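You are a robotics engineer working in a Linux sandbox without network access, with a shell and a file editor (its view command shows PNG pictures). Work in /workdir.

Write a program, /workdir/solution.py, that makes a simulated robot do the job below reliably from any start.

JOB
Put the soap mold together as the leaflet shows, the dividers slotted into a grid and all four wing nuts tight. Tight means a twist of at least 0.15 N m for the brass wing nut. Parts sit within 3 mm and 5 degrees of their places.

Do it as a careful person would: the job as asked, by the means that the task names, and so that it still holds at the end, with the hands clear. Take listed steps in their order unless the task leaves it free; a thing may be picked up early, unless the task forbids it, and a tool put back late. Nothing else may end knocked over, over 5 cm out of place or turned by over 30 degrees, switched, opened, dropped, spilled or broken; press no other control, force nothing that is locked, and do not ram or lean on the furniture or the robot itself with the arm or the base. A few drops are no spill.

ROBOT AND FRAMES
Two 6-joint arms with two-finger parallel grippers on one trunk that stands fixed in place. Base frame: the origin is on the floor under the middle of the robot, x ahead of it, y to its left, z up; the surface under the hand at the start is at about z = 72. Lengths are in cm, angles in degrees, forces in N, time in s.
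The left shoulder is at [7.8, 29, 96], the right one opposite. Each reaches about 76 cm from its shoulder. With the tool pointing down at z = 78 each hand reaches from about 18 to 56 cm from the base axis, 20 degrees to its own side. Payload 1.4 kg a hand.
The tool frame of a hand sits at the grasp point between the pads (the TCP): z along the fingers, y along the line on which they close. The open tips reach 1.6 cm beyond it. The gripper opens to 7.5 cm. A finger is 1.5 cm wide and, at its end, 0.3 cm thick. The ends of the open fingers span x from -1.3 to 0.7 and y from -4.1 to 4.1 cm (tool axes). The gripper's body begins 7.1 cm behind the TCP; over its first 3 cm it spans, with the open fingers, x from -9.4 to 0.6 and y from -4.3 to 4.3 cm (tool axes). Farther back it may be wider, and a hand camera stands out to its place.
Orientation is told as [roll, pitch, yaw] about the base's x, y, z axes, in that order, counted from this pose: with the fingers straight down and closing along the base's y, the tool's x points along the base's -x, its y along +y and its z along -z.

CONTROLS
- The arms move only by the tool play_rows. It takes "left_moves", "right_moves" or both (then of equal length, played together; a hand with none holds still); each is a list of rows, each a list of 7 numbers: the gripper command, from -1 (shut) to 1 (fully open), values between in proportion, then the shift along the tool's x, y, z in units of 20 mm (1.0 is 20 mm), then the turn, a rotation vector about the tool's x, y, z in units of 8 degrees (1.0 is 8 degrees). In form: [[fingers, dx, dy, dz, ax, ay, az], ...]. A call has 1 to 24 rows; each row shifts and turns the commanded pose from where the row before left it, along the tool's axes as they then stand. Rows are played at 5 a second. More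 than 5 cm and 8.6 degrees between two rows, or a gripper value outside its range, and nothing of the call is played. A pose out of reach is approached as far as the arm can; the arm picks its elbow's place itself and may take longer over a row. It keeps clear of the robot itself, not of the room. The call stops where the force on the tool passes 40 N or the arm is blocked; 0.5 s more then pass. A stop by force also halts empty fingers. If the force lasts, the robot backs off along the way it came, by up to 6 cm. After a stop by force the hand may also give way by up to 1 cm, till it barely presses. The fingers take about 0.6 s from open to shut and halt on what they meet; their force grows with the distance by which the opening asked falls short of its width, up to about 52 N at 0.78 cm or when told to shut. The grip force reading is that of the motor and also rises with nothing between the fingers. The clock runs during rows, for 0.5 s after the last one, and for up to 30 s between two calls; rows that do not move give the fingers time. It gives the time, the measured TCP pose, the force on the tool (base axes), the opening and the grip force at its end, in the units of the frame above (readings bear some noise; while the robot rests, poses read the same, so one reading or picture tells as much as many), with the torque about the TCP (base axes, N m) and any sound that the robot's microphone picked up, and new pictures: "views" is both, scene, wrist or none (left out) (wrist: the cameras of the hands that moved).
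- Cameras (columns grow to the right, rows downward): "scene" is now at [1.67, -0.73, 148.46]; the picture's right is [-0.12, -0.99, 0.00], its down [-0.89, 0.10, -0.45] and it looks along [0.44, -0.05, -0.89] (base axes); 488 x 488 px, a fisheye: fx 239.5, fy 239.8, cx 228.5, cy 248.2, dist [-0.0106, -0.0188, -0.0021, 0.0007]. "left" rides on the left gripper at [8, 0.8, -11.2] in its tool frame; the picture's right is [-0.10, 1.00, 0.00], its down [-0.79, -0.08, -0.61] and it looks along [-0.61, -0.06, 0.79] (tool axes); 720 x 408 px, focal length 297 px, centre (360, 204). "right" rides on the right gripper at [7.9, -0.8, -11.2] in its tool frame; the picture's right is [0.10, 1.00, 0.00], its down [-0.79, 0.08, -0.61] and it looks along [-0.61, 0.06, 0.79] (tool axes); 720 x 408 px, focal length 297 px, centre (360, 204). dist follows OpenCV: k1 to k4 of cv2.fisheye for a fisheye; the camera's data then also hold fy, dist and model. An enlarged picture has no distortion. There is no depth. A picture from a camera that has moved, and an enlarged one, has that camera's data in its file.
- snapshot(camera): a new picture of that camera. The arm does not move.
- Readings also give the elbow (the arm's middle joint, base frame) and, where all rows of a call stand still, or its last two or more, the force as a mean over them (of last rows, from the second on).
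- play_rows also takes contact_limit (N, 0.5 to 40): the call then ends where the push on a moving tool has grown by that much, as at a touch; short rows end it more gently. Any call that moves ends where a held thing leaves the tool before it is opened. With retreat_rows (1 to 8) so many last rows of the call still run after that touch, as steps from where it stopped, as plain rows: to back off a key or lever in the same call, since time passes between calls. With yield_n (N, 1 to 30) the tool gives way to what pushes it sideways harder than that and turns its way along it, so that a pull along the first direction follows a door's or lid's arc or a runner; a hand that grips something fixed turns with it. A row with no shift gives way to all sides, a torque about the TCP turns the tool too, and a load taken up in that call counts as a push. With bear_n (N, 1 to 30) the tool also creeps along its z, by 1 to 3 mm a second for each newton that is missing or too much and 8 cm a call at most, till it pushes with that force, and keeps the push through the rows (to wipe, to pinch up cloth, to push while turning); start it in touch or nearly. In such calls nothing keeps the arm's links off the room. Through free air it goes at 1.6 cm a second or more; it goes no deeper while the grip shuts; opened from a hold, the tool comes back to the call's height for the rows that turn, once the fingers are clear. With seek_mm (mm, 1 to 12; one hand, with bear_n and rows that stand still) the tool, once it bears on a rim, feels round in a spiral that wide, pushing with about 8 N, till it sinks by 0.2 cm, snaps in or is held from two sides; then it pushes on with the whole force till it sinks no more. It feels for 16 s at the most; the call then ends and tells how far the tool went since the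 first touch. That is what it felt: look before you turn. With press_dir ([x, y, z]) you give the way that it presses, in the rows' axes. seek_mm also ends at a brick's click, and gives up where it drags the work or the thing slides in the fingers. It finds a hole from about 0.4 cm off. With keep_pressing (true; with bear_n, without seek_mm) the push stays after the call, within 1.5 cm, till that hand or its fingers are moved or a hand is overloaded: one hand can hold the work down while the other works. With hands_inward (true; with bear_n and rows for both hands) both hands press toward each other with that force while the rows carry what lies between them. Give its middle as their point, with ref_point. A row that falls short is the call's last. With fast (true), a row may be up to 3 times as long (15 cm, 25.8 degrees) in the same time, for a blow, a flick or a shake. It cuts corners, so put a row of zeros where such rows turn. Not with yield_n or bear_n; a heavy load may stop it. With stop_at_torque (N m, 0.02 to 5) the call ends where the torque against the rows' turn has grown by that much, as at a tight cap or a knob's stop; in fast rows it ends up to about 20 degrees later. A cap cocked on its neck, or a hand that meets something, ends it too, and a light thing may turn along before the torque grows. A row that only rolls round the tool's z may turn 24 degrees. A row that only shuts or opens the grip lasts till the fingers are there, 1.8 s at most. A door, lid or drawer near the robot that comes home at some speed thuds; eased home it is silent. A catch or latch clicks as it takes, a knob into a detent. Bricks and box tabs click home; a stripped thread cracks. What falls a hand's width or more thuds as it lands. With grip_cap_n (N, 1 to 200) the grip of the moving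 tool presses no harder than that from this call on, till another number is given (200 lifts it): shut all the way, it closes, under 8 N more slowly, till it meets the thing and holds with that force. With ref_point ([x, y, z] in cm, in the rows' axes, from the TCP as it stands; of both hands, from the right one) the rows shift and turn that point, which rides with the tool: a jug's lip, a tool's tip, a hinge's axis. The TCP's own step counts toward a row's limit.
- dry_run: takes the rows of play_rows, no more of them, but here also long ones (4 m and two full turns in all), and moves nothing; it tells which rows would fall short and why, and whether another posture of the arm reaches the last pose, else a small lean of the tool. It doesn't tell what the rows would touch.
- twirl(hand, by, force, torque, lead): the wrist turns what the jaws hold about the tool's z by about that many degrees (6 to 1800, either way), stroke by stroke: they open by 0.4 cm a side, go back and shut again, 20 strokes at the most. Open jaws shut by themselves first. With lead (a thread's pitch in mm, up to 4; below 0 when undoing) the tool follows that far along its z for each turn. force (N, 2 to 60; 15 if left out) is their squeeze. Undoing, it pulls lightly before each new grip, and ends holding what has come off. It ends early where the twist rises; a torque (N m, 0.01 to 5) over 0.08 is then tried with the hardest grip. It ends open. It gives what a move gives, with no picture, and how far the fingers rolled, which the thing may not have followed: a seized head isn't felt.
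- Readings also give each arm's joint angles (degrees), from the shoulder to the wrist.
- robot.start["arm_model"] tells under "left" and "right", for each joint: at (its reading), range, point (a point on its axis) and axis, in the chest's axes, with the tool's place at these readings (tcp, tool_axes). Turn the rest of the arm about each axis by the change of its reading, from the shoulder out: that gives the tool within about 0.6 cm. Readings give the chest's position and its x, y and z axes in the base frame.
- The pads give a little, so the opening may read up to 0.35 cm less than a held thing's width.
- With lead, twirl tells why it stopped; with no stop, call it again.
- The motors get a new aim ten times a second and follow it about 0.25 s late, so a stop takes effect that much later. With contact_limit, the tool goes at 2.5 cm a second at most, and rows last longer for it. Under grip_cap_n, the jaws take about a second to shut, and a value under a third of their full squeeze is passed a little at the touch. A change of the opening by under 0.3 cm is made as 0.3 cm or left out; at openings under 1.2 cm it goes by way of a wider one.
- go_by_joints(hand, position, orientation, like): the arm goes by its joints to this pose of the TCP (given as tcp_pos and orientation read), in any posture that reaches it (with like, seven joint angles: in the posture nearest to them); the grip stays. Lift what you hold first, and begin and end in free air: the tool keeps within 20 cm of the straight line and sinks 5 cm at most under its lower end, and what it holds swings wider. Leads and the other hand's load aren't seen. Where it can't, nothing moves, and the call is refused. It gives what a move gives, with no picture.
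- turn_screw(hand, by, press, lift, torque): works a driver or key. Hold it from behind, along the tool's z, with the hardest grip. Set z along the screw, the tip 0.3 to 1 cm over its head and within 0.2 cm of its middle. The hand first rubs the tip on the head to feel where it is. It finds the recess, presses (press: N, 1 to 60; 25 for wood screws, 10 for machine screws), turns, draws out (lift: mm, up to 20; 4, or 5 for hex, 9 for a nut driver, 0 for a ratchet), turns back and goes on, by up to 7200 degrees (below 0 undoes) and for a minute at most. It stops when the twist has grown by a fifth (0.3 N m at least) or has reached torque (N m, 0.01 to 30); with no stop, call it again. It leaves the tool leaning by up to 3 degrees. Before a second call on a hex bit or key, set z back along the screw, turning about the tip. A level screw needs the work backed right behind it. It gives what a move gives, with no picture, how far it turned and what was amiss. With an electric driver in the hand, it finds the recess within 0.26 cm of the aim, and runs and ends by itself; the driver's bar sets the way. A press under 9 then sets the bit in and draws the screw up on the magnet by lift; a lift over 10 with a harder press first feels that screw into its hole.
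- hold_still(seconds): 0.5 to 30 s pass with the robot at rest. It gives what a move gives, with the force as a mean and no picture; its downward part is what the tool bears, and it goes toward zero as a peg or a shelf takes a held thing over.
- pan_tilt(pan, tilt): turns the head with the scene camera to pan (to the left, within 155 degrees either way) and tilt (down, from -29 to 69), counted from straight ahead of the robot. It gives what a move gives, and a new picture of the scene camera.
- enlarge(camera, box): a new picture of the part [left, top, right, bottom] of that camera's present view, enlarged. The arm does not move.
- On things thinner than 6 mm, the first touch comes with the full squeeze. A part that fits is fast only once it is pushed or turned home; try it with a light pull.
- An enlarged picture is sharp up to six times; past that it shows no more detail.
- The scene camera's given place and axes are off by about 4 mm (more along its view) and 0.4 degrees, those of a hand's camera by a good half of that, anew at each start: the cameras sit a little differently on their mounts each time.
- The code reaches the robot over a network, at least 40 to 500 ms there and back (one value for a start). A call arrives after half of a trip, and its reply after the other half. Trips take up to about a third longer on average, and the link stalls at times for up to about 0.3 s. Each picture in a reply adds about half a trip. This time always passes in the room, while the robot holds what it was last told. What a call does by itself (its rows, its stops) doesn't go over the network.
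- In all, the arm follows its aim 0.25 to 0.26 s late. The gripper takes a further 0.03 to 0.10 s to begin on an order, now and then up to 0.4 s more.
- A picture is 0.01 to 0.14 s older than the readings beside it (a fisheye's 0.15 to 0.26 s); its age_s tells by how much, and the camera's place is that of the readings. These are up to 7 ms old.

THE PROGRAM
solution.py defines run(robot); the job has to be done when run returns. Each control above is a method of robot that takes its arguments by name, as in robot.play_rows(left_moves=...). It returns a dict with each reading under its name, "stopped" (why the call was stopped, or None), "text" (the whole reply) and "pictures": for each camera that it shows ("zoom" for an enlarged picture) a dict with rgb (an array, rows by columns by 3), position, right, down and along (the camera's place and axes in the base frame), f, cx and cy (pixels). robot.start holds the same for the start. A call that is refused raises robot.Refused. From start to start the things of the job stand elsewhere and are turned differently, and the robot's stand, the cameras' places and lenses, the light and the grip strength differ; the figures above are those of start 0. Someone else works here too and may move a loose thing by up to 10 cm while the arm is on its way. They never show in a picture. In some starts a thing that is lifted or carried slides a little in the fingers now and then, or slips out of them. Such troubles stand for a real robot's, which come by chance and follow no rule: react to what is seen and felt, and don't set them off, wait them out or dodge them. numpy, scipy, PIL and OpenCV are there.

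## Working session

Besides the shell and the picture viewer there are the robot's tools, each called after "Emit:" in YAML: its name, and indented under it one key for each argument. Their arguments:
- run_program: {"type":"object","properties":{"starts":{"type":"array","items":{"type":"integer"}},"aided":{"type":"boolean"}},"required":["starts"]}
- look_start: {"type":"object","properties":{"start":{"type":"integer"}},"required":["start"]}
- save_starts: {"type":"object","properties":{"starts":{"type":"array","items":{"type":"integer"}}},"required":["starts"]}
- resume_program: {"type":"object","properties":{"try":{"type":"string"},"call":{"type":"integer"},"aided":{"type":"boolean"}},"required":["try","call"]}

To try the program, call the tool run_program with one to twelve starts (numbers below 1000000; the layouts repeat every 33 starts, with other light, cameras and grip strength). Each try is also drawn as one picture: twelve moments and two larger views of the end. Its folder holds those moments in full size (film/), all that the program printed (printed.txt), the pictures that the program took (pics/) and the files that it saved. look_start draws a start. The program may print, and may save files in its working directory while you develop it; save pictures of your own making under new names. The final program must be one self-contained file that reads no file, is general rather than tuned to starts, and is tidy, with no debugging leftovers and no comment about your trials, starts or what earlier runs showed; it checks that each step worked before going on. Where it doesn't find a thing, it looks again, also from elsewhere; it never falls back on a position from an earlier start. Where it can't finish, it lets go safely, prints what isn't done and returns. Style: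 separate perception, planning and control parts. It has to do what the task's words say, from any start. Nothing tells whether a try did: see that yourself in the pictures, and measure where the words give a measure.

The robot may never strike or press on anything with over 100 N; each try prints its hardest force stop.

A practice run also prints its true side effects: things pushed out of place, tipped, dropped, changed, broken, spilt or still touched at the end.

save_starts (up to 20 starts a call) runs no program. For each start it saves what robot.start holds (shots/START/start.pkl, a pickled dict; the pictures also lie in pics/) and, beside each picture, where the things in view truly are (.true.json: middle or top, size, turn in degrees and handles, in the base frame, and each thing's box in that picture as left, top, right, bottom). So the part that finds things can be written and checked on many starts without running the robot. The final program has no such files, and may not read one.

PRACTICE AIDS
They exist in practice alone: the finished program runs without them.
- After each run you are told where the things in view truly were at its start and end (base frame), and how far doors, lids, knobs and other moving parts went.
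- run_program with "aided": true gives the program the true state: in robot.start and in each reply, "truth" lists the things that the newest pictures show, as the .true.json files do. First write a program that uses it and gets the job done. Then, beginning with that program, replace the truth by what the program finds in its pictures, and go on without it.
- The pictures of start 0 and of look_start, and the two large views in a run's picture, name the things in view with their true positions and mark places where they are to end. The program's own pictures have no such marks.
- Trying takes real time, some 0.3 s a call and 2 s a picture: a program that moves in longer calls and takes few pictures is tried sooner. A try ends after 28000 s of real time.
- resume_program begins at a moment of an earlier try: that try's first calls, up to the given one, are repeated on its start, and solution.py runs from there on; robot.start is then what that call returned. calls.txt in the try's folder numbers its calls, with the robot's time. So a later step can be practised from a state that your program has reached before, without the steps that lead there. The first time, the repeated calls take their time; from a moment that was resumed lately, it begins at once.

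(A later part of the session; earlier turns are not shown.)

```bash
cd /workdir; cat dev/rig.py dev/explib2.py; cat dev/src/f_control.py
```

```text
# ---- experiment harness ----
import pickle, time
np.set_printoptions(precision=2,suppress=True,linewidth=200)
def tw(a,b): return twist_between(a,b)*[1,1,1,57.3,57.3,57.3]
TAP=[];MAX_CALLS=[500];MAX_WALL=[1500];T0=time.time()
class Budget(BaseException): pass
class Tap:
    def __init__(s,robot): s._r=robot; s.log=[('start',{},robot.start,None)]; s.start=robot.start; s.Refused=robot.Refused; s.truth=robot.start.get('truth',[]); s.seen={}; s.time=0; s.looks=[]
    def __getattr__(s,name):
        f=getattr(s._r,name)
        def call(**kw):
            if len(s.log)==2: globals()['T0']=time.time()
            if len(s.log)>1 and len(s.log)>MAX_CALLS[0] or len(s.log)>1 and time.time()-T0>MAX_WALL[0]: raise Budget('%d calls %.0f s wall'%(len(s.log),time.time()-T0))
            r=f(**kw); s.log.append((name,kw,{k:v for k,v in r.items() if k!='pictures'},None))
            if r.get('truth'): s.truth=r['truth']
            s.time=r.get('time',s.time)
            return r
        return call
TRACE=open('trace.txt','w')
def report(*a): print('%d %.0fs'%(len(TAP[0].log)-1,TAP[0].time),*a,flush=True,file=TRACE)
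NAMES={'long wall':'long mold','short wall':'short mold','bar':'bar','white divider':'white','green divider':'green','nut':'nut','base':'base'}
LASTB=[None]
def true_of(body):
    c=[t for t in TAP[0].truth if NAMES[body.kind] in t['name']]
    return min(c,key=lambda t:length(np.array(t['centre'])-body.position)) if c else None
def truth_miss(hands,arm):
    t,b=true_of(arm.load),true_of(hands.bench.base) or LASTB[0];LASTB[0]=b
    if not t or not b: return ''
    B=flat(*b['centre'][:2],72,(b['yaw']+90)*DEG)
    mid=apply(arm.load.pose,(arm.load.shape.low+arm.load.shape.high)/2)
    return 'err %s t%s'%(mid-hands.bench.base.position-np.array(t['centre'])+B[:3,3],t['tilt'])
def say(rig,arm,tag=''):
    r=rig.reply;h=arm.hand
    report(tag,'p',arm.tool[:3,3],'o',tool_degrees(arm.tool[:3,:3]),'F',r[h+'_ft_force'],'T',r[h+'_ft_torque'],'w',arm.width,r['stopped'] or '')
def overlay(view,targets,scenery=(),gap=4.0):
    im=np.ascontiguousarray(view.rgb.astype(np.uint8)[...,::-1])
    if not len(targets): return im
    e=Edges(view,targets,scenery,gap)
    if len(e.owner):
        for p,q in zip(e.pixels,e.scores(1).max(1)):
            cv2.circle(im,tuple(int(v) for v in np.rint(p*16)),12,(0,int(255*min(1,q*2)),int(255*min(1,2-2*q))),-1,cv2.LINE_AA,4)
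    return im
_look=Hands.look
def _logged_look(self,arm,*a,**k):
    before=dict(things=[(b.kind,b.pose) for b in self.bench.things],tool=arm.tool,load=self.bench.things.index(arm.load) if arm.load else None)
    m=_look(self,arm,*a,**k);n=len(TAP[0].log)-1
    for i,v in enumerate(self.views):
        cv2.imwrite('look_%04d_%d.jpg'%(n,i),overlay(v,m.targets,self.bench.things),[1,88])
    return m
Hands.look=_logged_look
def save_state(rig,bench,name):
    st=dict(n=len(TAP[0].log)-1,things=[(b.kind,b.pose) for b in bench.things],fitted=[bench.things.index(b) for b in bench.fitted],tight=[bench.things.index(b) for b in bench.tight],head=rig.head_error,tint=rig.tint,fisheye=rig.fisheye,
      arms=[dict({k:v for k,v in a.__dict__.items() if k not in('model','load')},m=a.model.__dict__,load=bench.things.index(a.load) if a.load else None) for a in rig.arms])
    for a in st['arms']: a['picture']=dict(a['picture'],rgb=a['picture']['rgb'].shape)
    st['fisheye']=dict(st['fisheye'],rgb=st['fisheye']['rgb'].shape)
    pickle.dump(st,open('state_%04d_%s.pkl'%(st['n'],name),'wb'))
def load_state(robot,st):
    bench=Bench([Body(k,p) for k,p in st['things']]);bench.fitted=[bench.things[i] for i in st['fitted']]
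    bench.tight=[bench.things[i] for i in st.get('tight',[])]
    rig=Rig.__new__(Rig);rig.pan=0;rig.robot,rig.reply,rig.head_error=robot,robot.start,st['head'];rig.arms=[];rig.stop=None;rig.tint=st.get('tint',np.array([0,.05,.02]))
    rig.fisheye=dict(st['fisheye'],rgb=np.zeros(st['fisheye']['rgb'],np.uint8))
    for d in st['arms']:
        a=Arm.__new__(Arm);d=dict(d);a.model=ArmModel(d['side']);a.model.__dict__.update(d.pop('m'));a.__dict__.update(d)
        a.picture=dict(a.picture,rgb=np.zeros(a.picture['rgb'],np.uint8))
        a.tint=d.get('tint',np.array([0,.05,0]) if d['side']>0 else np.array([0,-.12,.11]))
        a.load=None if d['load'] is None else bench.things[d['load']];rig.arms.append(a)
    return rig,bench
job_run=run
def run(robot):
    global T0
    robot.start.get('time');T0=time.time()
    t=Tap(robot);TAP.append(t)
    try: go(t)
    except Budget as e: print('BUDGET',e)
    except Exception as e:
        import traceback
        print('EXC',repr(e),[(f.name,f.lineno) for f in traceback.extract_tb(e.__traceback__)][-6:])
    finally: print('wall %.0f s, cpu %.0f s, %d calls'%(time.time()-T0,time.process_time(),len(t.log))); pickle.dump(t.log,open('log.pkl','wb'))
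def resume(robot):
    st=min(STATES,key=lambda s:sum(np.abs(a['joints']-read_joints(robot.start,a['hand'])).sum() for a in s['arms']))
    return load_state(robot,st)
def short(t): return t and (t['centre'],t['yaw'],t.get('tilt'))
def resumed_job(robot):
    rig,bench=resume(robot);job=Job.__new__(Job)
    job.rig,job.arms,job.bench,job.hands,job.pick,job.false_leads=rig,rig.arms,bench,Hands(rig,bench),None,[]
    job.get_bearings=lambda:None
    if bench.fitted: job.bring_base_near=lambda:None
    return job
# ======================================================================================
# Control: moving the soft arms and looking through their cameras
# ======================================================================================

LAG = np.array([0.25, 0.3, 0.26, 0.21, 0.29, 0.31]) * DEG   # how far friction holds a joint behind its command
SHOULDER_LAG = 0.011 * DEG                                  # how that grows at the shoulder with each cm of reach
SCATTER = 0.12 * DEG                                        # how unevenly a joint comes to rest
BACKLASH = 0.08 * DEG
ROWS_PER_CALL = 24
OUT_OF_REACH = "a pose was out of reach"
JOINT_CHOICES = [np.array(choice) for choice in itertools.product((False, True), repeat=6)]


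class Arm:
    """What is known of one arm: its readings, its command and what it holds."""

    def __init__(self, hand, reply):
        self.hand, self.side = hand, HANDS[hand]
        self.model = ArmModel(self.side)
        self.joints = read_joints(reply, hand)
        self.command = self.joints.copy()
        self.drive = np.zeros(6)          # the way in which each joint was last driven, from -1 to 1
        self.slack = np.zeros(6)          # the side of its backlash on which each joint stands
        self.trim = np.eye(4)             # what the last look added to the model's tool pose
        self.picture, self.tint = reply["pictures"][hand], np.zeros(3)
        self.mount = inverse(Chain(self.joints, self.side).tool) @ told_pose(self.picture)
        self.width = self.opening = reply[hand + "_grip_width"]
        self.load = self.hold = None      # the held body, and its pose in the tool's axes
        self.settled_hold = None          # that pose as it was at the grip, or after the last plain slide

    @property
    def true_joints(self):
        return self.joints - BACKLASH * self.slack

    @property
    def tool(self):
        return self.trim @ self.model.tool(self.true_joints)

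    @property
    def stretched(self):
        """An arm that is nearly straight goes on swaying for a while after a move."""
        return self.joints[2] < -42 * DEG

    @property
    def parked(self):
        return np.abs(self.joints - posture(PARKED, self.side)).max() < 5 * DEG

    @property
    def lag(self):
        reach = length((Chain(self.joints, self.side).tool[:3, 3] - SHOULDER * (1, self.side, 1))[:2])
        return LAG + SHOULDER_LAG * reach * (np.arange(6) == 1)

    def joints_for(self, tools):
        return self.model.joints_for(inverse(self.trim) @ tools)

    def read(self, reply):
        joints = read_joints(reply, self.hand)
        self.slack = np.clip(self.slack + (joints - self.joints) / (2 * BACKLASH), -1, 1)
        self.joints, self.width = joints, reply[self.hand + "_grip_width"]
        if self.load:
            self.load.pose = self.tool @ self.hold

    def take_hold(self, body, hold):
        self.load, self.hold, self.settled_hold = body, hold, hold
        body.pose = self.tool @ hold

    def press_depth(self, newtons):
        """How far below what it touches the tool is to be led, to press with about that force."""
        return float(np.clip(newtons * Chain(self.joints, self.side).give(Z), 0.15, 1.2))

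    def links(self):
        """The arm as it stands, for telling what it hides from the head camera."""
        places = apply(self.model.shoulder, Chain(self.joints + self.model.offsets, self.side).places)
        links = [Body("robot", frame(a, tool_axes(b - a, Y + 0.01 * X)), shape)
                 for a, b, shape in zip(places[1:], places[2:], ARM_LINKS)]
        return links + [Body("robot", self.tool, CAMERA_STICK)]

    def row_to(self, command):
        step = inverse(Chain(self.command, self.side).tool) @ Chain(command, self.side).tool
        self.command = command
        fingers = np.clip(2 * self.opening / FULL_OPENING - 1, -1, 1)
        return [float(v) for v in (fingers, *step[:3, 3] / 2, *turn_of(step[:3, :3]) / (8 * DEG))]

    def commands_along(self, path):
        """Commands that lead the joints along a path, ahead of them by their friction."""
        commands, before, lag = [], self.joints, self.lag
        for joints in path:
            self.drive = np.clip(self.drive + (joints - before) / SCATTER, -1, 1)
            commands.append(joints + self.drive * lag)
            before = joints
        return commands

    def learn_command(self, moved):
        """After a move in free air the readings show where the command stands."""
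        miss = self.joints + self.drive * self.lag - self.command
        self.command = self.command + miss * moved * np.where(np.abs(miss) > 4 * SCATTER, 0.85, 0.35)

    def best_step(self, goal, point, weights):
        """The joint turns that bring the tool nearest to a goal; a joint that turns also adds its scatter."""
        tool = self.tool
        miss = twist_between(tool, goal)
        miss[:3] = apply(goal @ inverse(tool), point) - point
        miss = weights @ miss
        rates = weights @ Chain(self.true_joints + self.model.offsets, self.side).rates(
            apply(inverse(self.trim @ self.model.shoulder), point))
        best, least = None, np.inf
        for choice in JOINT_CHOICES:
            step = np.zeros(6)
            step[choice] = np.linalg.lstsq(rates[:, choice], miss, rcond=None)[0]
            cost = ((rates @ step - miss) ** 2).sum() + ((rates[:, choice] * SCATTER) ** 2).sum()
            if cost < least:
                best, least = step, cost
        return best, length(miss)


def spaced(side, waypoints, pace, degrees=7.5):
    """Joint angles through waypoints, a row apart at a pace in cm per row, easing in and out."""
    waypoints = np.array(waypoints)
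    if np.isnan(waypoints).any():
        raise Trouble("a path leaves the arm's reach")
    dense = [waypoints[0]]
    for a, b in zip(waypoints, waypoints[1:]):
        dense += list(np.linspace(a, b, int(np.abs(b - a).max() / (4 * DEG)) + 2)[1:])
    tools = [Chain(joints, side).tool for joints in dense]
    steps = [twist_between(a, b) for a, b in zip(tools, tools[1:])]
    times = np.cumsum([0] + [max(length(s[:3]) / pace, length(s[3:]) / (degrees * DEG), 1e-6) for s in steps])
    count = int(np.ceil(times[-1])) + (times[-1] > 3)
    speeds = np.ones(max(count, 1))
    if times[-1] > 3:
        speeds[[0, -1]] = 0.5
    moments = np.cumsum(speeds) / speeds.sum() * times[-1]
    return list(np.column_stack([np.interp(moments, times, column) for column in np.array(dense).T]))


class Rig:
    """The robot: two arms and the head camera."""

    HEAD_TILT = 58
    OVERVIEW = ([68, 175, 218, 325], [158, 175, 308, 325], [250, 175, 400, 325])

    def __init__(self, robot):
        self.robot, self.reply = robot, robot.start
        self.arms = [Arm(hand, robot.start) for hand in HANDS]
        self.head_error, self.tint, self.stop, self.pan = np.eye(4), np.zeros(3), None, 0
        self.fisheye = robot.start["pictures"]["scene"]

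    def _read(self, reply):
        self.reply = reply
        for arm in self.arms:
            arm.read(reply)
        return reply

    def send(self, commands, **options):
        """Plays joint commands for one arm or both; tells whether they ran without a stop."""
        rows = {arm: [] for arm in commands}
        for i in range(max(len(path) for path in commands.values())):
            goals = {arm: path[min(i, len(path) - 1)] for arm, path in commands.items()}
            steps = [twist_between(Chain(arm.command, arm.side).tool, Chain(goal, arm.side).tool)
                     for arm, goal in goals.items()]
            pieces = int(max(max(length(s[:3]) / 4.6, length(s[3:]) / (8.2 * DEG)) for s in steps)) + 1
            for arm, goal in goals.items():
                rows[arm] += [arm.row_to(joints) for joints in np.linspace(arm.command, goal, pieces + 1)[1:]]
        count = len(next(iter(rows.values())))
        for first in range(0, count, ROWS_PER_CALL):
            moves = {arm.hand + "_moves": rows[arm][first:first + ROWS_PER_CALL] for arm in commands}
            last = first + ROWS_PER_CALL >= count
            given = {key: value for key, value in options.items() if last or key != "views"}
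            reply = self._read(self.robot.play_rows(**moves, **given))
            self.stop = reply["stopped"] or (OUT_OF_REACH if "out of reach" in reply["text"] else None)
            if self.stop:
                for arm in commands:
                    arm.command, arm.drive = arm.joints.copy(), np.zeros(6)
                return False
        return True

    def follow(self, paths, free=True, **options):
        """Leads arms along paths of joint angles; free says that they touch nothing."""
        before = {arm: arm.joints for arm in paths}
        done = self.send({arm: arm.commands_along(path) for arm, path in paths.items()}, **options)
        if done and free:
            for arm in paths:
                arm.learn_command(np.abs(arm.joints - before[arm]) > 3 * SCATTER)
        return done

    def line_path(self, arm, goals, pace):
        """Joint angles along straight lines from where the tool is through some poses."""
        poses = [arm.tool]
        for goal in goals:
            start, twist = poses[-1], twist_between(poses[-1], goal)
            count = int(max(length(twist[:3]) / 1.5, length(twist[3:]) / (6 * DEG))) + 1
            poses += [blend(start, goal, (i + 1) / count) for i in range(count)]
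        return spaced(arm.side, [arm.joints, *arm.joints_for(np.array(poses[1:]))], pace)

    def line(self, arm, *goals, pace=1.5, free=True, **options):
        return self.follow({arm: self.line_path(arm, goals, pace)}, free, **options)

    def nudge(self, arm, goal, point, tolerances, free=True):
        """Turns single joints to bring a point, given in the tool's axes, toward its place at a goal.

        The tolerances are for shifts along and turns about three axes: along the pads, across them, and up.
        Tells False if there is nothing to gain.
        """
        across = unit(goal[:3, 1] * (1, 1, 0))
        weights = np.kron(np.eye(2), [np.cross(across, Z), across, Z]) / np.array(tolerances)[:, None]
        step, miss = arm.best_step(goal, apply(arm.tool, point), weights)
        if miss < 1.2 or not step.any():
            return False
        before, moved = arm.joints, step != 0
        arm.drive = np.where(moved, np.sign(step), 0.5 * arm.drive)
        backlash = moved * BACKLASH * (arm.drive - arm.slack)
        done = self.send({arm: [before + step + backlash + arm.drive * arm.lag]})
        if done and free:
            arm.learn_command(moved * np.where(np.abs(arm.joints - before) > SCATTER, 1, 0.7))
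        return done

    def settle(self, arm, goal, point, tolerances, tries):
        for _ in range(tries):
            if not self.nudge(arm, goal, point, tolerances):
                break

    def press(self, arm, newtons):
        """Bears straight down from where the arm stands."""
        bend = Chain(arm.joints, arm.side).bend(-Z * newtons)
        arm.drive = np.sign(bend) * (np.abs(bend) > 0.7 * arm.lag)
        return self.send({arm: [arm.joints + share * bend + arm.drive * arm.lag for share in (0.5, 1)]})

    def land(self, arm, tools, newtons):
        """Leads the tool through some poses, a row apart, and bears down at the last one."""
        path = arm.joints_for(np.array(tools))
        if np.isnan(path).any():
            raise Trouble("a path leaves the arm's reach")
        commands, bend = arm.commands_along(path), Chain(path[-1], arm.side).bend(-Z * newtons)
        return self.send({arm: commands + [commands[-1] + share * bend for share in (0.2, 0.6, 1)]})

    def pause(self, seconds):
        self._read(self.robot.hold_still(seconds=seconds))

    def set_opening(self, arms, opening, **options):
        """Opens the fingers to a width, or shuts them."""
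        for arm in arms:
            arm.opening = opening
        self.send({arm: [arm.command] for arm in arms}, **options)

    # ---- cameras ----

    def hand_view(self, arm, picture=None):
        picture = picture or self.robot.snapshot(camera=arm.hand)["pictures"][arm.hand]
        return View(picture, arm.tool @ arm.mount, gripper_bodies(arm.tool, arm.width), tint=arm.tint)

    def close_view(self, arm, point, span):
        """An enlarged picture of a hand's camera that shows a span in cm round a point."""
        whole = View(arm.picture, arm.tool @ arm.mount)
        pixel, depth = whole.project(point)
        half = np.clip(span * whole.f / depth / whole.size[1], 1 / 6, 0.9) * whole.size / 2
        middle = np.clip(pixel, half, whole.size - half)
        box = [int(v) for v in (*(middle - half), *(middle + half))]
        return self.hand_view(arm, self.robot.enlarge(camera=arm.hand, box=box)["pictures"]["zoom"])

    def aim_head(self, pan):
        self.pan = pan
        self.fisheye = self._read(self.robot.pan_tilt(pan=pan, tilt=self.HEAD_TILT))["pictures"]["scene"]

    def head_view(self, box):
        picture = self.robot.enlarge(camera="scene", box=[int(v) for v in box])["pictures"]["zoom"]
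        return View(picture, self.head_error @ told_pose(picture),
                    [body for arm in self.arms for body in gripper_bodies(arm.tool, arm.width)],
                    [body for arm in self.arms for body in arm.links()], self.tint)

    def head_view_of(self, point, span):
        """An enlarged picture of the head camera that shows a span in cm round a point."""
        local = apply(inverse(self.head_error @ told_pose(self.fisheye)), point)
        middle = unit(local[:2]) * angle_between(local, Z) * self.fisheye["f"] + (self.fisheye["cx"], self.fisheye["cy"])
        half = max(span / 2 / length(local) * self.fisheye["f"], 41)
        return self.head_view([*(middle - half), *(middle + half)])

    def overview(self):
        return [self.head_view(box) for box in self.OVERVIEW]
```

```bash
cd /workdir; sed -n 303,395p dev/src/h_skills.py
```

```text
    def drag(self, drag):
        """Presses the shut fingers on a body, draws it along and finds out how it has come to rest."""
        arm, body, start = drag.arm, drag.body, drag.body.position
        arm.opening = 3.0
        self.travel(arm, Pick.before(drag.tool))
        self.inspect(arm, body)
        report("drag", arm.hand, body.kind, body.position - start, drag.shift, tool_degrees(drag.tool[:3, :3]), short(true_of(body)))
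        if length(body.position - start) > 1.5:
            return
        tool = shifted(drag.tool, body.position - start)
        body.setbacks.append((arm, inverse(body.pose) @ tool))
        self.rig.set_opening([arm], 0)
        self.line(arm, Pick.before(tool), shifted(tool, Z * 0.5), pace=0.8)
        self.touch_down(arm, tool, 2.5)
        pressed = shifted(tool, Z * (arm.tool[2, 3] - tool[2, 3] - arm.press_depth(3.0)))
        self.line(arm, pressed, shifted(pressed, drag.shift), pace=0.5, free=False)
        report("  dragged", tw(shifted(tool, drag.shift), arm.tool), self.rig.reply[arm.hand + "_ft_force"])
        body.pose = shifted(body.pose, drag.shift)
        self.back_off(arm)
        self.rig.set_opening([arm], 3.0)
        self.inspect(arm, body)
        report("  now", body.position - start, short(true_of(body)))
        if length(body.position - start) > 1.5:
            body.setbacks = []

    def withdraw(self, arm, width):
        """Opens the fingers round a part that the other hand holds, and draws them back along their length."""
        self.let_go(arm, min(width + Meetings.PLAY, FULL_OPENING))
        self.line(arm, arm.tool @ frame(-Z * Meetings.BACK), pace=1.0)

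    def hand_over(self, giver, pose, grasp):
        """Holds the load out at a pose, where the other hand takes it with a grasp, unless it has slid on the way."""
        body, hold, taker = giver.load, giver.hold, self.other(giver)
        self.travel(giver, pose @ inverse(hold))
        quality = self.look(giver, wide=body.position).quality(body)
        slide = twist_between(hold, giver.hold)
        report("hand over", giver.hand, round(quality, 2), tw(hold, giver.hold), grasp[:3, 3], grasp[:3, 2], short(true_of(body)))
        if length(slide[:3]) > 1.0 or length(slide[3:]) > 8 * DEG:
            return
        width = float(grip_width(body.kind, grasp))
        taker.opening = min(width + Meetings.PLAY, FULL_OPENING)
        self.travel(taker, body.pose @ grasp @ frame(-Z * Meetings.BACK), alone=False)
        self._check(giver, True)
        try:
            self.line(taker, body.pose @ grasp, pace=0.8)
            self.rig.set_opening([taker], 0)
            report("  taken", taker.width, giver.width, tw(body.pose @ grasp, taker.tool))
            self._check(giver, True)
            if abs(taker.width - width) > 0.4:
                raise Trouble(f"the {taker.hand} hand did not close well on the {body.kind}")
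        except Trouble:
            self.withdraw(taker, width)
            raise
        giver.load = None
        taker.take_hold(body, clamped(inverse(taker.tool) @ body.pose, body.kind))
        self.withdraw(giver, giver.width)
        self.park(giver)
        self._check(taker, True)
        quality = self.look(taker, wide=body.position).quality(body)
        report("  has it", round(quality, 2), tw(grasp, inverse(taker.hold)), short(true_of(body)))
        if body.kind.endswith("wall") and face_grooves(self.views, body, self.bench.things, 0.15):
            taker.take_hold(body, inverse(taker.tool) @ body.pose)

    # ---- drawing the base ----

    def draw_base(self, goal):
        """Draws the base to a goal with both hands on its near studs."""
        rig, base = self.rig, self.bench.base
        grasps = {arm: stud_grasp(arm, self.bench.terrain(base), base, goal)[1] for arm in rig.arms}
        for arm in rig.arms:
            self.park(arm)
        for arm, grasp in grasps.items():
            arm.opening = 2.6
            self.travel(arm, shifted(base.pose @ grasp, Z * 5), alone=False)
            if self.look(arm, base, (0.3, 1)).quality(base) < LEAST_QUALITY:
                raise Astray(base, "is not where it was")
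        for arm, grasp in grasps.items():
            self.line(arm, shifted(base.pose @ grasp, Z * 4.5), base.pose @ grasp, pace=1.2)
        rig.set_opening(rig.arms, 0, grip_cap_n=200)
        report("studs", [arm.width for arm in rig.arms])
        if min(arm.width for arm in rig.arms) > 0.2:
            holds = {arm: inverse(base.pose) @ arm.tool for arm in rig.arms}
            aim = base.pose
            for _ in range(3):
                start, aim = aim, twisted(aim, twist_between(base.pose, goal), aim[:3, 3])
                count = int(length(aim[:3, 3] - start[:3, 3]) / 1.0) + 2
                poses = np.array([blend(start, aim, share) for share in np.linspace(0, 1, count)[1:]])
                paths = {arm: arm.joints_for(poses @ holds[arm]) for arm in rig.arms}
                good = min(np.cumprod((joint_margin(path) > 0) & (body_margin(np.nan_to_num(path), arm.side) > 0)).sum()
                           for arm, path in paths.items())
                if good == 0 or not rig.follow({arm: list(path[:good]) for arm, path in paths.items()}, free=False):
                    break
```

```bash
cd /workdir; sed -n 1,430p dev/src/e_plan.py
```

```text
# ======================================================================================
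# Planning: room for the gripper, grasps, ways through the air and the order of moves
# ======================================================================================

FULL_OPENING = 7.5
GRIP_POINT = np.array([-0.25, 0.0, 0.6])                    # the middle of a pad, in tool axes
PAD = np.array([(0.7, 0, 1.55), (-0.52, 0, 1.55), (-2.52, 0, -1.14), (0.7, 0, -1.14)])

Handling = collections.namedtuple("Handling", "thickness depth places lever level")

# How each part is held: its thickness, how deep the fingertips go, the places along it, the distance from its
# middle up to which it is steady enough to be fitted, and the height over its seat at which it meets the mold.
HANDLING = {
    "long wall": Handling(2.2, 2.6, (0, 2, 4, 6.5, 9), 4.5, 7.25),
    "short wall": Handling(1.4, 2.6, (0, 1.5, 3, 4.5, 6.2), 3.5, 5.0),
    "white divider": Handling(0.4, 2.0, (0, 4.2, 8.5), 5.0, 5.0),
    "green divider": Handling(0.4, 2.0, (0, 0.5, 4.7), 5.5, 4.4),
    "bar": Handling(2.0, 0.92, (0, 2, 4, 6.5, 8.5), 4.5, 2.25),
    "nut": Handling(HUB, 0.0, (0,), 1.0, 1.05),
}
PINCH = 0.45                   # how deep the fingertips go on the hub of a nut that lies
NUT_TOPPLE = 33 * DEG          # a nut that is set down leaning this much falls onto its foot
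SPINS = np.array([flat(0, 0, 0, yaw) for yaw in np.arange(0, 360, 4) * DEG])


def seats_of(kind):
    """For each seat of a kind of part, the poses in the base's axes that fill it."""
    floor = PLATE[2]
    either = lambda x, y, z, yaw: [flat(x, y, z, yaw), flat(x, y, z, yaw + np.pi)]
    if kind == "long wall":
        return [[flat(s * (STUD_X - HOLE_SIDE), 0, floor + WALL_HEIGHT / 2, -s * np.pi / 2)] for s in both(1)]
    if kind == "short wall":
        return [[flat(0, s * STUD_Y, floor + WALL_HEIGHT / 2, (1 - s) * np.pi / 2)] for s in both(1)]
    if kind == "white divider":
        return [either(x, 0, floor + DIVIDER_HEIGHT / 2, np.pi / 2) for x in WHITE_PLACES]
    if kind == "green divider":
        return [either(0, y, floor + DIVIDER_HEIGHT / 2, 0) for y in GREEN_PLACES]
    if kind == "bar":
        return [either(0, y, floor + WALL_HEIGHT + BAR_HEIGHT / 2, 0) for y in both(STUD_Y)]
    return [list(moved(SPINS[::3], (x, y, NUT_SEAT))) for x, y in itertools.product(both(STUD_X), both(STUD_Y))]


# ---- room ----

def hand_points():
    """Points on gripper, camera and wrist: place, side of the finger, room wanted from things and from the table."""
    rows = []
    heights, backs, thicks = np.array(FINGER_SECTIONS)[::-1].T
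    for z, side in itertools.product(np.linspace(1.55, -6.3, 10), both(1)):
        back, thick, up = np.interp(z, heights, backs), np.interp(z, heights, thicks), 1.55 - z
        rows += [(x, side * y, z, side, 0.15 + 0.06 * up, 0.07 * up - 0.1)
                 for x in np.linspace(back, 0.7, int((0.7 - back) / 1.2) + 2) for y in (0, thick)]
    rows += [(x, y, -7.1, 0, 0.7, 0.6) for x in np.linspace(-9.4, 0.7, 8) for y in np.linspace(-4.3, 4.3, 6)]
    rows += [(x, y, -10.1, 0, 0.9, 0.6) for x in np.linspace(-9.4, 0.7, 5) for y in both(4.3)]
    rows += [(x, y, z, 0, 0.7, 0.5) for x in (6.3, 8, 9.6) for y in (-2.2, 0, 2.2) for z in (-13.5, -11.7, -9.9)]
    rows += [(x, 0, -11.5, 0, 1.5, 0.6) for x in (2, 4)]
    rows += [(-4.4 + 3.3 * np.cos(a), 3.3 * np.sin(a), z, 0, 1.7, 0.6)
             for a in np.arange(6) * np.pi / 3 for z in (-13, -17, -21, -25)]
    rows = np.array(rows)
    return rows[:, :3], rows[:, 3], rows[:, 4], rows[:, 5]


def box_points(shape, spacing):
    """Points spread over the faces of a shape's bounds."""
    ticks = [np.linspace(a, b, int((b - a) / spacing) + 2) for a, b in zip(shape.low, shape.high)]
    points = np.array(list(itertools.product(*ticks)))
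    return points[(np.isclose(points, shape.low) | np.isclose(points, shape.high)).any(1)]


def moved(poses, shift):
    poses = np.array(poses, float)
    poses[..., :3, 3] += shift
    return poses


class Terrain:
    """The heights of the things on the table, grown sideways by several margins."""

    CELL = 0.25
    ORIGIN, SIZE = np.array([5.0, -80.0]), np.array([400, 640])
    MARGINS = np.array([0.0, 0.25, 0.5, 1.0, 1.75, 3.0], np.float32)
    HAND, SIDES, WANTED, OVER_TABLE = hand_points()
    WRIST_MOTOR = np.array(list(itertools.product((5.0, 9.0), (-3.0, 0, 3.0), (-3.0, 3.0))))

    def __init__(self, bodies):
        heights = np.zeros(self.SIZE, np.float32)
        for body in bodies:
            for solid in body.shape.solids:
                self._raise(heights, body.pose, solid)
        disks = [cv2.getStructuringElement(cv2.MORPH_ELLIPSE, (2 * int(m / self.CELL) + 1,) * 2)
                 for m in self.MARGINS]
        self.grown = np.stack([cv2.dilate(heights, disk) for disk in disks], -1).reshape(-1, len(disks))

    def _raise(self, heights, pose, solid):
        corners = apply(pose, solid.corners)
        mask = np.zeros(self.SIZE, np.uint8)
        outline = np.rint((corners[:, :2] - self.ORIGIN) / self.CELL).astype(np.int32)
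        cv2.fillConvexPoly(mask, cv2.convexHull(outline[:, ::-1].copy()), 1)
        low = outline.min(0).clip(0)
        cells = np.argwhere(mask[low[0]:outline[:, 0].max() + 1, low[1]:outline[:, 1].max() + 1]) + low
        planes = solid.planes @ inverse(pose)
        planes = planes[planes[:, 2] > 0.2]
        tops = -((self.ORIGIN + self.CELL * cells) @ planes[:, :2].T + planes[:, 3]) / planes[:, 2]
        tops = np.minimum(tops.min(1), corners[:, 2].max())
        heights[tuple(cells.T)] = np.maximum(heights[tuple(cells.T)], tops)

    def _cells(self, points):
        cells = np.clip(((points[..., :2] - self.ORIGIN) / self.CELL + 0.5).astype(np.intp), 0, self.SIZE - 1)
        return cells[..., 0] * self.SIZE[1] + cells[..., 1]

    def heights(self, points):
        return np.maximum(self.grown[self._cells(points), 0], TABLE_Z)

    def clearance(self, points):
        """About how far points are from the nearest thing, up to the widest margin."""
        above = points[..., 2:].astype(np.float32) - self.grown[self._cells(points)]
        return np.minimum(above, self.MARGINS).max(-1)

    def room(self, arm, tools, opening):
        """The room to spare round hand and wrist at many tool poses; negative where they would hit something."""
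        local = self.HAND + np.outer(self.SIDES * opening / 2, Y)
        rooms = []
        for first in range(0, len(tools), 500):
            some = tools[first:first + 500]
            points = carried(some, local)
            free = points[..., 2] > TABLE_Z + self.OVER_TABLE
            motor = self.WRIST_MOTOR @ wrist_axes(np.nan_to_num(arm.model.joints_for(some))).transpose(0, 2, 1) \
                + carried(some, HAND_LINK[None])
            wrist = np.minimum(self.clearance(motor), motor[..., 2] - TABLE_Z).min(1) - 1.7
            rooms.append(np.minimum(np.where(free, self.clearance(points) - self.WANTED, -1.0).min(1), wrist))
        return np.concatenate(rooms) if rooms else np.zeros(0)


def shortage(have, plenty):
    """A cost that is nil where there is plenty, one where there is just enough and infinite below that."""
    return np.where(have >= 0, np.clip(1 - have / plenty, 0, 1) ** 2, np.inf)


def reach_cost(arm, tools, rises=(0,), leeway=0.0):
    """How awkward it is for an arm to hold tool poses and to go straight up from them."""
    joints = np.array([arm.model.joints_for(moved(tools, Z * rise)) for rise in rises])
    cost = shortage(joint_margin(joints).min(0) - (2 - 5 * leeway) * DEG, 14 * DEG)
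    near = np.isfinite(cost) & (tools[..., 0, 3] < 46)
    if near.any():
        cost[near] += shortage(np.min([body_margin(level[near], arm.side) for level in joints], 0) - 0.5 + leeway, 2.0)
    return cost


def stretch_cost(arm, tools):
    """An arm that is nearly straight makes its small moves less surely."""
    elbow = np.nan_to_num(arm.model.joints_for(tools)[..., 2])
    return np.clip((-elbow - 15 * DEG) / (33 * DEG), 0, 2) ** 2


def pose_cost(arm, terrain, tools, opening, rises, leeway=0.0):
    """The reach's cost together with that of too little room; a leeway gives up some of the margins."""
    cost = reach_cost(arm, tools, rises, leeway)
    possible = np.isfinite(cost)
    cost[possible] += shortage(terrain.room(arm, tools[possible], opening) + leeway, 1.0)
    return cost


# ---- grasps: tool poses in a part's axes ----

def signed(values):
    return sorted({side * value for value in values for side in both(1)})


def panel_grasps(kind, reach, tilts):
    """Grasps from above along the length of a part, with the fingertips reaching down to a height."""
    grasps = []
    for place, tilt, flip in itertools.product(signed(HANDLING[kind].places), np.array(signed(tilts)) * DEG, both(1)):
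        axes = tool_axes((np.sin(tilt), 0, -np.cos(tilt)), flip * Y)
        grasps.append(frame((place - (axes @ GRIP_POINT)[0], 0, reach - (PAD @ axes.T)[:, 2].min()), axes))
    return np.array(grasps)


def top_grasps(kind):
    """Grasps from above; a divider that stands close to another can also be taken by its very edge."""
    top = SHAPES[kind].high[2]
    grasps = panel_grasps(kind, top - HANDLING[kind].depth, (0, 10, 20, 30, 38, 45, 52))
    return np.concatenate([grasps, panel_grasps(kind, top - 0.9, (0, 20, 35))]) if kind.endswith("divider") else grasps


def all_round_grasps(kind):
    """Grasps from the top of a part, the same from its bottom, and pinches across its height from either face."""
    thickness = HANDLING[kind].thickness
    pinching = panel_grasps(kind, min(thickness - 0.4, 0.4) - thickness / 2, (0, 15, 28, 38, 46))
    return np.concatenate([top_grasps(kind), END_OVER_END @ top_grasps(kind)]
                          + [frame(rotation=turn(X * side * np.pi / 2)) @ pinching for side in both(1)])


def pad_point(axes, up, rise):
    """The middle of a pad at some rise over its lowest corner, from the TCP, for tool axes and an up direction."""
    pad = PAD @ axes.T
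    over = pad @ up - (pad @ up).min() - rise
    return np.mean([a + (b - a) * u / (u - v) for a, b, u, v in zip(pad, np.roll(pad, 1, 0), over, np.roll(over, 1))
                    if u * v < 0], 0)


def nut_grasps():
    """Grasps across the hub of a nut that stands, and on the hub's ends for one that lies with its y axis up."""
    grasps = []
    for tilt, flip in itertools.product(np.array([0, 15, -15, 30, -30]) * DEG, both(1)):
        axes = tool_axes((np.sin(tilt), 0, -np.cos(tilt)), flip * Y)
        grasps.append(frame(Z * (0.6 - 0.3 * abs(tilt)) - pad_point(axes, Z, 0.3), axes))
    for tilt, flip in itertools.product(np.array([0, 15, -15, 28, -28, 38, -38, 47, -47]) * DEG, both(1)):
        axes = tool_axes((np.sin(tilt), -np.cos(tilt), 0), flip * Z)
        depth = PINCH + 0.25 * abs(tilt)
        grasps.append(frame((0, HUB / 2 - depth / 3, HUB_HEIGHT / 2) - pad_point(axes, Y, depth * 2 / 3), axes))
    return np.array(grasps)


def pinches(grasps):
    """Whether grasps close on a part's top and bottom."""
    return np.abs(grasps[..., 2, 1]) > 0.7


def from_top(grasps):
    return grasps[..., 2, 2] < -0.5


def grip_width(kind, grasps):
    height = HUB_HEIGHT if kind == "nut" else 2 * SHAPES[kind].high[2]
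    return np.where(pinches(grasps), height, HANDLING[kind].thickness)


GRASPS = {kind: nut_grasps() if kind == "nut" else top_grasps(kind) for kind in HANDLING}
HUB_GRASP = GRASPS["nut"][3]          # it leans so that the wrist stays over the nut as the hand turns


def grasp_cost(kind, grasps, fitting):
    """How unsteady grasps are, for carrying a part or for fitting it."""
    tilt, slant = np.arccos(np.clip(-grasps[..., 2, 2], -1, 1)), np.arcsin(np.abs(grasps[..., 0, 2]))
    if kind == "nut":
        return np.where((tilt < 23 * DEG) | (not fitting), 0.6 * (slant / (45 * DEG)) ** 2, np.inf)
    lever = np.abs(carried(grasps, GRIP_POINT[None])[..., 0, 0]) / HANDLING[kind].lever
    depth = (carried(grasps, PAD)[..., 2] * np.sign(grasps[..., 2:3, 2])).max(-1) + SHAPES[kind].high[2]
    shallow = 3 * np.clip(HANDLING[kind].depth - 0.4 - depth, 0, None) ** 2 * ~pinches(grasps)
    if fitting:
        return np.where((lever < 1.1) & (tilt < 40 * DEG), 0.6 * lever ** 2 + 0.6 * (tilt / (35 * DEG)) ** 2 + shallow, np.inf)
    thin = pinches(grasps) * kind.endswith("divider")
    return 0.15 * lever ** 2 + (0.3 + 1.5 * thin) * (slant / (45 * DEG)) ** 2 + shallow


def resting_tools(kind, rests, grasps):
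    """The tool poses for setting a part down at each rest with each grasp."""
    tools = rests[:, None] @ grasps
    if kind == "nut":
        leans = NUT_TOPPLE * pinches(grasps)
        topple = np.array([frame(Z * HUB / 2 * np.sin(lean), turn(unit(np.cross(Z, grasp[:3, 2])) * lean))
                           for lean, grasp in zip(leans, grasps)])
        standing = rests[:, 2, 2] > 0.9
        tools[standing] = rests[standing, None] @ topple @ grasps
    return tools


def jaws_round(body, tool):
    """Where a body reaches from and to across the jaws, within what the fingers sweep on their way in."""
    if body.kind == "nut":
        points = np.vstack([solid.corners for solid in body.shape.solids])
    else:
        points = box_points(body.shape, 0.35)
    x, y, z = apply(inverse(tool) @ body.pose, points).T
    swept = (z < 1.9) & (x < 1.1) & (x > np.interp(z, *np.array(FINGER_SECTIONS)[::-1].T[:2]) - 0.4)
    if body.kind == "nut":
        swept[:] = True
    if not swept.any() or z[swept].min() < -5.5:
        return -np.inf, np.inf
    return y[swept].min(), y[swept].max()


class Pick:
    """One way to take a body. A skewed pick comes in askew, so that the jaws turn the body as they shut."""

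    BACK = 3.5

    def __init__(self, arm, body, grasp, skew=np.zeros(3), opening=None):
        self.arm, self.body, self.grasp, self.skew, self.opening = arm, body, grasp, skew, opening

    @property
    def skewed(self):
        return length(self.skew) > 12 * DEG

    @property
    def tool(self):
        tool = level_pose(self.body) @ self.grasp
        tool = twisted(tool, np.r_[0, 0, 0, self.skew], apply(tool, GRIP_POINT))
        if self.skew.any():
            span = np.clip(jaws_round(self.body, tool), -9, 9)
            tool = tool @ frame(Y * span.mean())
        return tool

    @classmethod
    def before(cls, tool):
        """The pose from which the hand comes in."""
        return shifted(tool, cls.BACK * unit(Z * 0.5 - tool[:3, 2]))

    def cost(self, terrain):
        """The cost of too little room, with the opening that keeps it lowest."""
        tool = self.tool
        width = np.ptp(jaws_round(self.body, tool)) if self.skew.any() else float(grip_width(self.body.kind, self.grasp))
        way = np.array([blend(tool, self.before(tool), share) for share in (0, 0.3, 0.6, 1)])
        options = [(float(shortage(terrain.room(self.arm, way, width + 2 * play).min(), 1.0)) + (1.0 - play), width + 2 * play)
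                   for play in (1.0, 0.7, 0.45) if width + 2 * play <= FULL_OPENING]
        cost, self.opening = min(options, default=(np.inf, None))
        if self.skewed and self.body.kind != "nut":
            spread = (HANDLING[self.body.kind].thickness / 2 + 1.0) * np.tan(abs(self.skew[2]))
            cost += float(shortage(self.body.shape.high[0] - abs(apply(self.grasp, GRIP_POINT)[0]) - spread - 0.6, 1.0))
        if self.skewed and np.isfinite(cost):
            turning = [twisted(self.body.pose, np.r_[0, 0, 0, self.skew * share], apply(tool, GRIP_POINT))
                       for share in (0.3, 0.6, 1)]
            swept = carried(np.array(turning), box_points(self.body.shape, 0.8))
            cost += 4 * np.clip(0.5 - terrain.clearance(swept).min(), 0, 1)
        return cost + float(reach_cost(self.arm, way).max())


def skews_for(body):
    """Turns by which a pick may be askew, the parts of them that roll the body, and their costs."""
    if body.kind == "nut":
        yaws, rolls = range(0, 91, 15), (0, 15, 30) if body.pose[2, 2] < -0.3 else (0,)
    elif body.fallen:
        yaws, rolls = (0, 10, 20), (0, 15, 30)
    elif body.kind.endswith("divider"):
        yaws, rolls = (0,), (0,)
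    else:
        yaws, rolls = (0, 10, 20, 30, 40, 48), (0, 10, 20, 30, 40, 48) if body.kind == "short wall" else (0, 10)
    pairs = np.array([(yaw, roll) for yaw in signed(yaws) for roll in signed(rolls)
                      if body.kind == "nut" or np.hypot(yaw, roll) < 55])
    skews = np.array([turn_of(turn(Z * yaw) @ turn(body.pose[:3, 0] * roll)) for yaw, roll in pairs * DEG])
    return skews, pairs[:, 1], 3.0 * pairs.any(1) + ((pairs / (30, 25)) ** 2).sum(1)


class Meetings:
    """Poses in the air at which one hand can pass a part to the other, coming from either side at right angles."""

    POSES = np.array([flat(x, y, 94, yaw) @ frame(rotation=turn(X * roll)) for x, y in ((37, 0), (43, 5), (43, -5))
                      for yaw in np.add.outer((0, 180), (0, 22, -22, 45, -45)).ravel() * DEG
                      for roll in np.arange(45, 360, 90) * DEG])
    PLANES = np.array([turn(X * roll) @ (np.cos(slope), np.sin(slope), 0) for slope in np.arange(4, 180, 6) * DEG
                       for roll in np.add.outer((0, 90, 180, 270), (30, 45, 60)).ravel() * DEG])
    PLAY, BACK, COST = 2.4, 6.0, 3.0

    def __init__(self, arms, kind, grasps):
        self.arms, self.kind, self.grasps = arms, kind, grasps
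        self.reach = [self._reach(arm, grasps) for arm in arms]
        self.low, self.high = self._extents(grasps)

    def _reach(self, arm, grasps):
        """For each pose and grasp, how awkward it is to hold it and to draw back from it."""
        tools = self.POSES[:, None] @ grasps
        cost = np.full(tools.shape[:2], np.inf)
        inward = (tools[..., 1, 2] * arm.side < -0.3) & (tools[..., 2, 2] < -0.3)
        cost[inward] = np.maximum(*(reach_cost(arm, tools[inward] @ frame(-Z * back)) for back in (0, self.BACK)))
        return cost

    def _extents(self, grasps):
        """From where to where an open hand reaches, across the planes that may part it from the other."""
        extents = []
        for grasp, width in zip(grasps, grip_width(self.kind, grasps)):
            points = Terrain.HAND + np.outer(Terrain.SIDES * (width + self.PLAY) / 2, Y)
            depths = apply(grasp, points) @ self.PLANES.T
            extents.append((depths.min(0), depths.max(0)))
        return np.moveaxis(np.array(extents, np.float32), 1, 0)

    def best(self, giver, onward, grasps=None):
        """For each of a giver's grasps: the cost of passing the part on and going on from there, pose and new grasp."""
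        number = self.arms.index(giver)
        giving, high = (self.reach[number], self.high) if grasps is None \
            else (self._reach(giver, grasps), self._extents(grasps)[1])
        taking = self.reach[1 - number] + onward[1 - number] + grasp_cost(self.kind, self.grasps, False)
        least, choice = np.full(len(high), np.inf), np.zeros((len(high), 2), int)
        for pose, (gives, takes) in enumerate(zip(giving, taking)):
            old, new = np.nonzero(np.isfinite(gives))[0], np.nonzero(np.isfinite(takes))[0]
            if len(old) and len(new):
                gaps = (self.low[new] - high[old, None]).max(2)
                costs = gives[old, None] + takes[new] + shortage(gaps - 0.3, 1.5) + self.COST
                better = costs.min(1) < least[old]
                least[old[better]] = costs.min(1)[better]
                choice[old[better]] = np.column_stack([np.full(len(old), pose), new[costs.argmin(1)]])[better]
        return least, self.POSES[choice[:, 0]], self.grasps[choice[:, 1]]


class Drags:
    """Ways to press the shut fingertips on a body and draw it along, out of a corner or toward the robot."""

    TIPS = np.array(list(itertools.product((-0.52, 0.7), both(0.24), [1.55])))
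    SHIFTS = np.array([far * turn(Z * way) @ X for far in (2.5, 5, 8, 12) for way in np.arange(0, 360, 20) * DEG])
    COST = 3.0

    def __init__(self, arms, body, terrain):
        self.arms, self.body, self.terrain = arms, body, terrain
        self.touches = [self._touches(arm) for arm in arms]

    def _touches(self, arm):
        """The best tool poses with the fingertips on the body's top, and their costs."""
        body, top = self.body, Terrain([self.body])
        outward = np.arctan2(*(body.position - SHOULDER * (1, arm.side, 1))[1::-1])
        ways = [(tilt, frame(rotation=turn(Z * (outward + yaw * DEG)) @ turn(-Y * tilt * DEG) @ TOOL_DOWN @ turn(Z * roll * DEG)))
                for yaw in (0, -20, 20) for tilt in (0, 15, 30, 45, 55, 62, 68) for roll in range(0, 360, 45)]
        tools, costs = [], []
        for share in (0,) if body.kind == "nut" else signed((0, 0.4, 0.8)):
            point = apply(body.pose, X * share * body.shape.high[0] + Z * HUB_HEIGHT / 2 * (body.kind == "nut"))
            point[2] = top.heights(point + 0.3 * np.array([X, -X, Y, -Y])).max()
            for tilt, way in ways:
                tips = apply(way, self.TIPS)
                tools.append(shifted(way, point - np.r_[tips.mean(0)[:2], tips[:, 2].min()]))
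                costs.append(share ** 2 + (tilt / 60) ** 2)
        tools = np.array(tools)
        costs = costs + pose_cost(arm, self.terrain, tools, 0.0, (-0.5, 2), 0.1)
        for other, grasp in body.setbacks:
            costs += (other is arm) * (np.abs(tools - body.pose @ grasp).max((1, 2)) < 0.5)
        best = np.argsort(costs)[:60]
        return tools[best], costs[best]

    def awkwardness(self, shifts):
        """How hemmed in and how far out of easy reach the body is after some shifts."""
        points = apply(self.body.pose, box_points(self.body.shape, 1.5)) + shifts[:, None]
        points[..., 2] = TABLE_Z
        hemmed = (1 - self.terrain.clearance(points).clip(0) / 3) ** 2
        middles = self.body.position + shifts
        reach = np.min([np.linalg.norm((middles - SHOULDER * (1, arm.side, 1))[:, :2], axis=1) for arm in self.arms], 0)
        return 4 * hemmed.mean(1) + hemmed.max(1) + (reach - 44).clip(0) / 5 + (26 - middles[:, 0]).clip(0) / 3

    def shifts(self):
        """A choice of shifts that leave the body better placed and run it into nothing, with its awkwardness then."""
        shape = self.body.shape
        core = apply(self.body.pose, box_points(shape, 0.8).clip(shape.low + 0.19, shape.high - 0.19))
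        hits = [(self.terrain.heights(core + self.SHIFTS[:, None] * share) > core[:, 2] + 0.2).sum(1)
                for share in np.linspace(0, 1, 11)]
```

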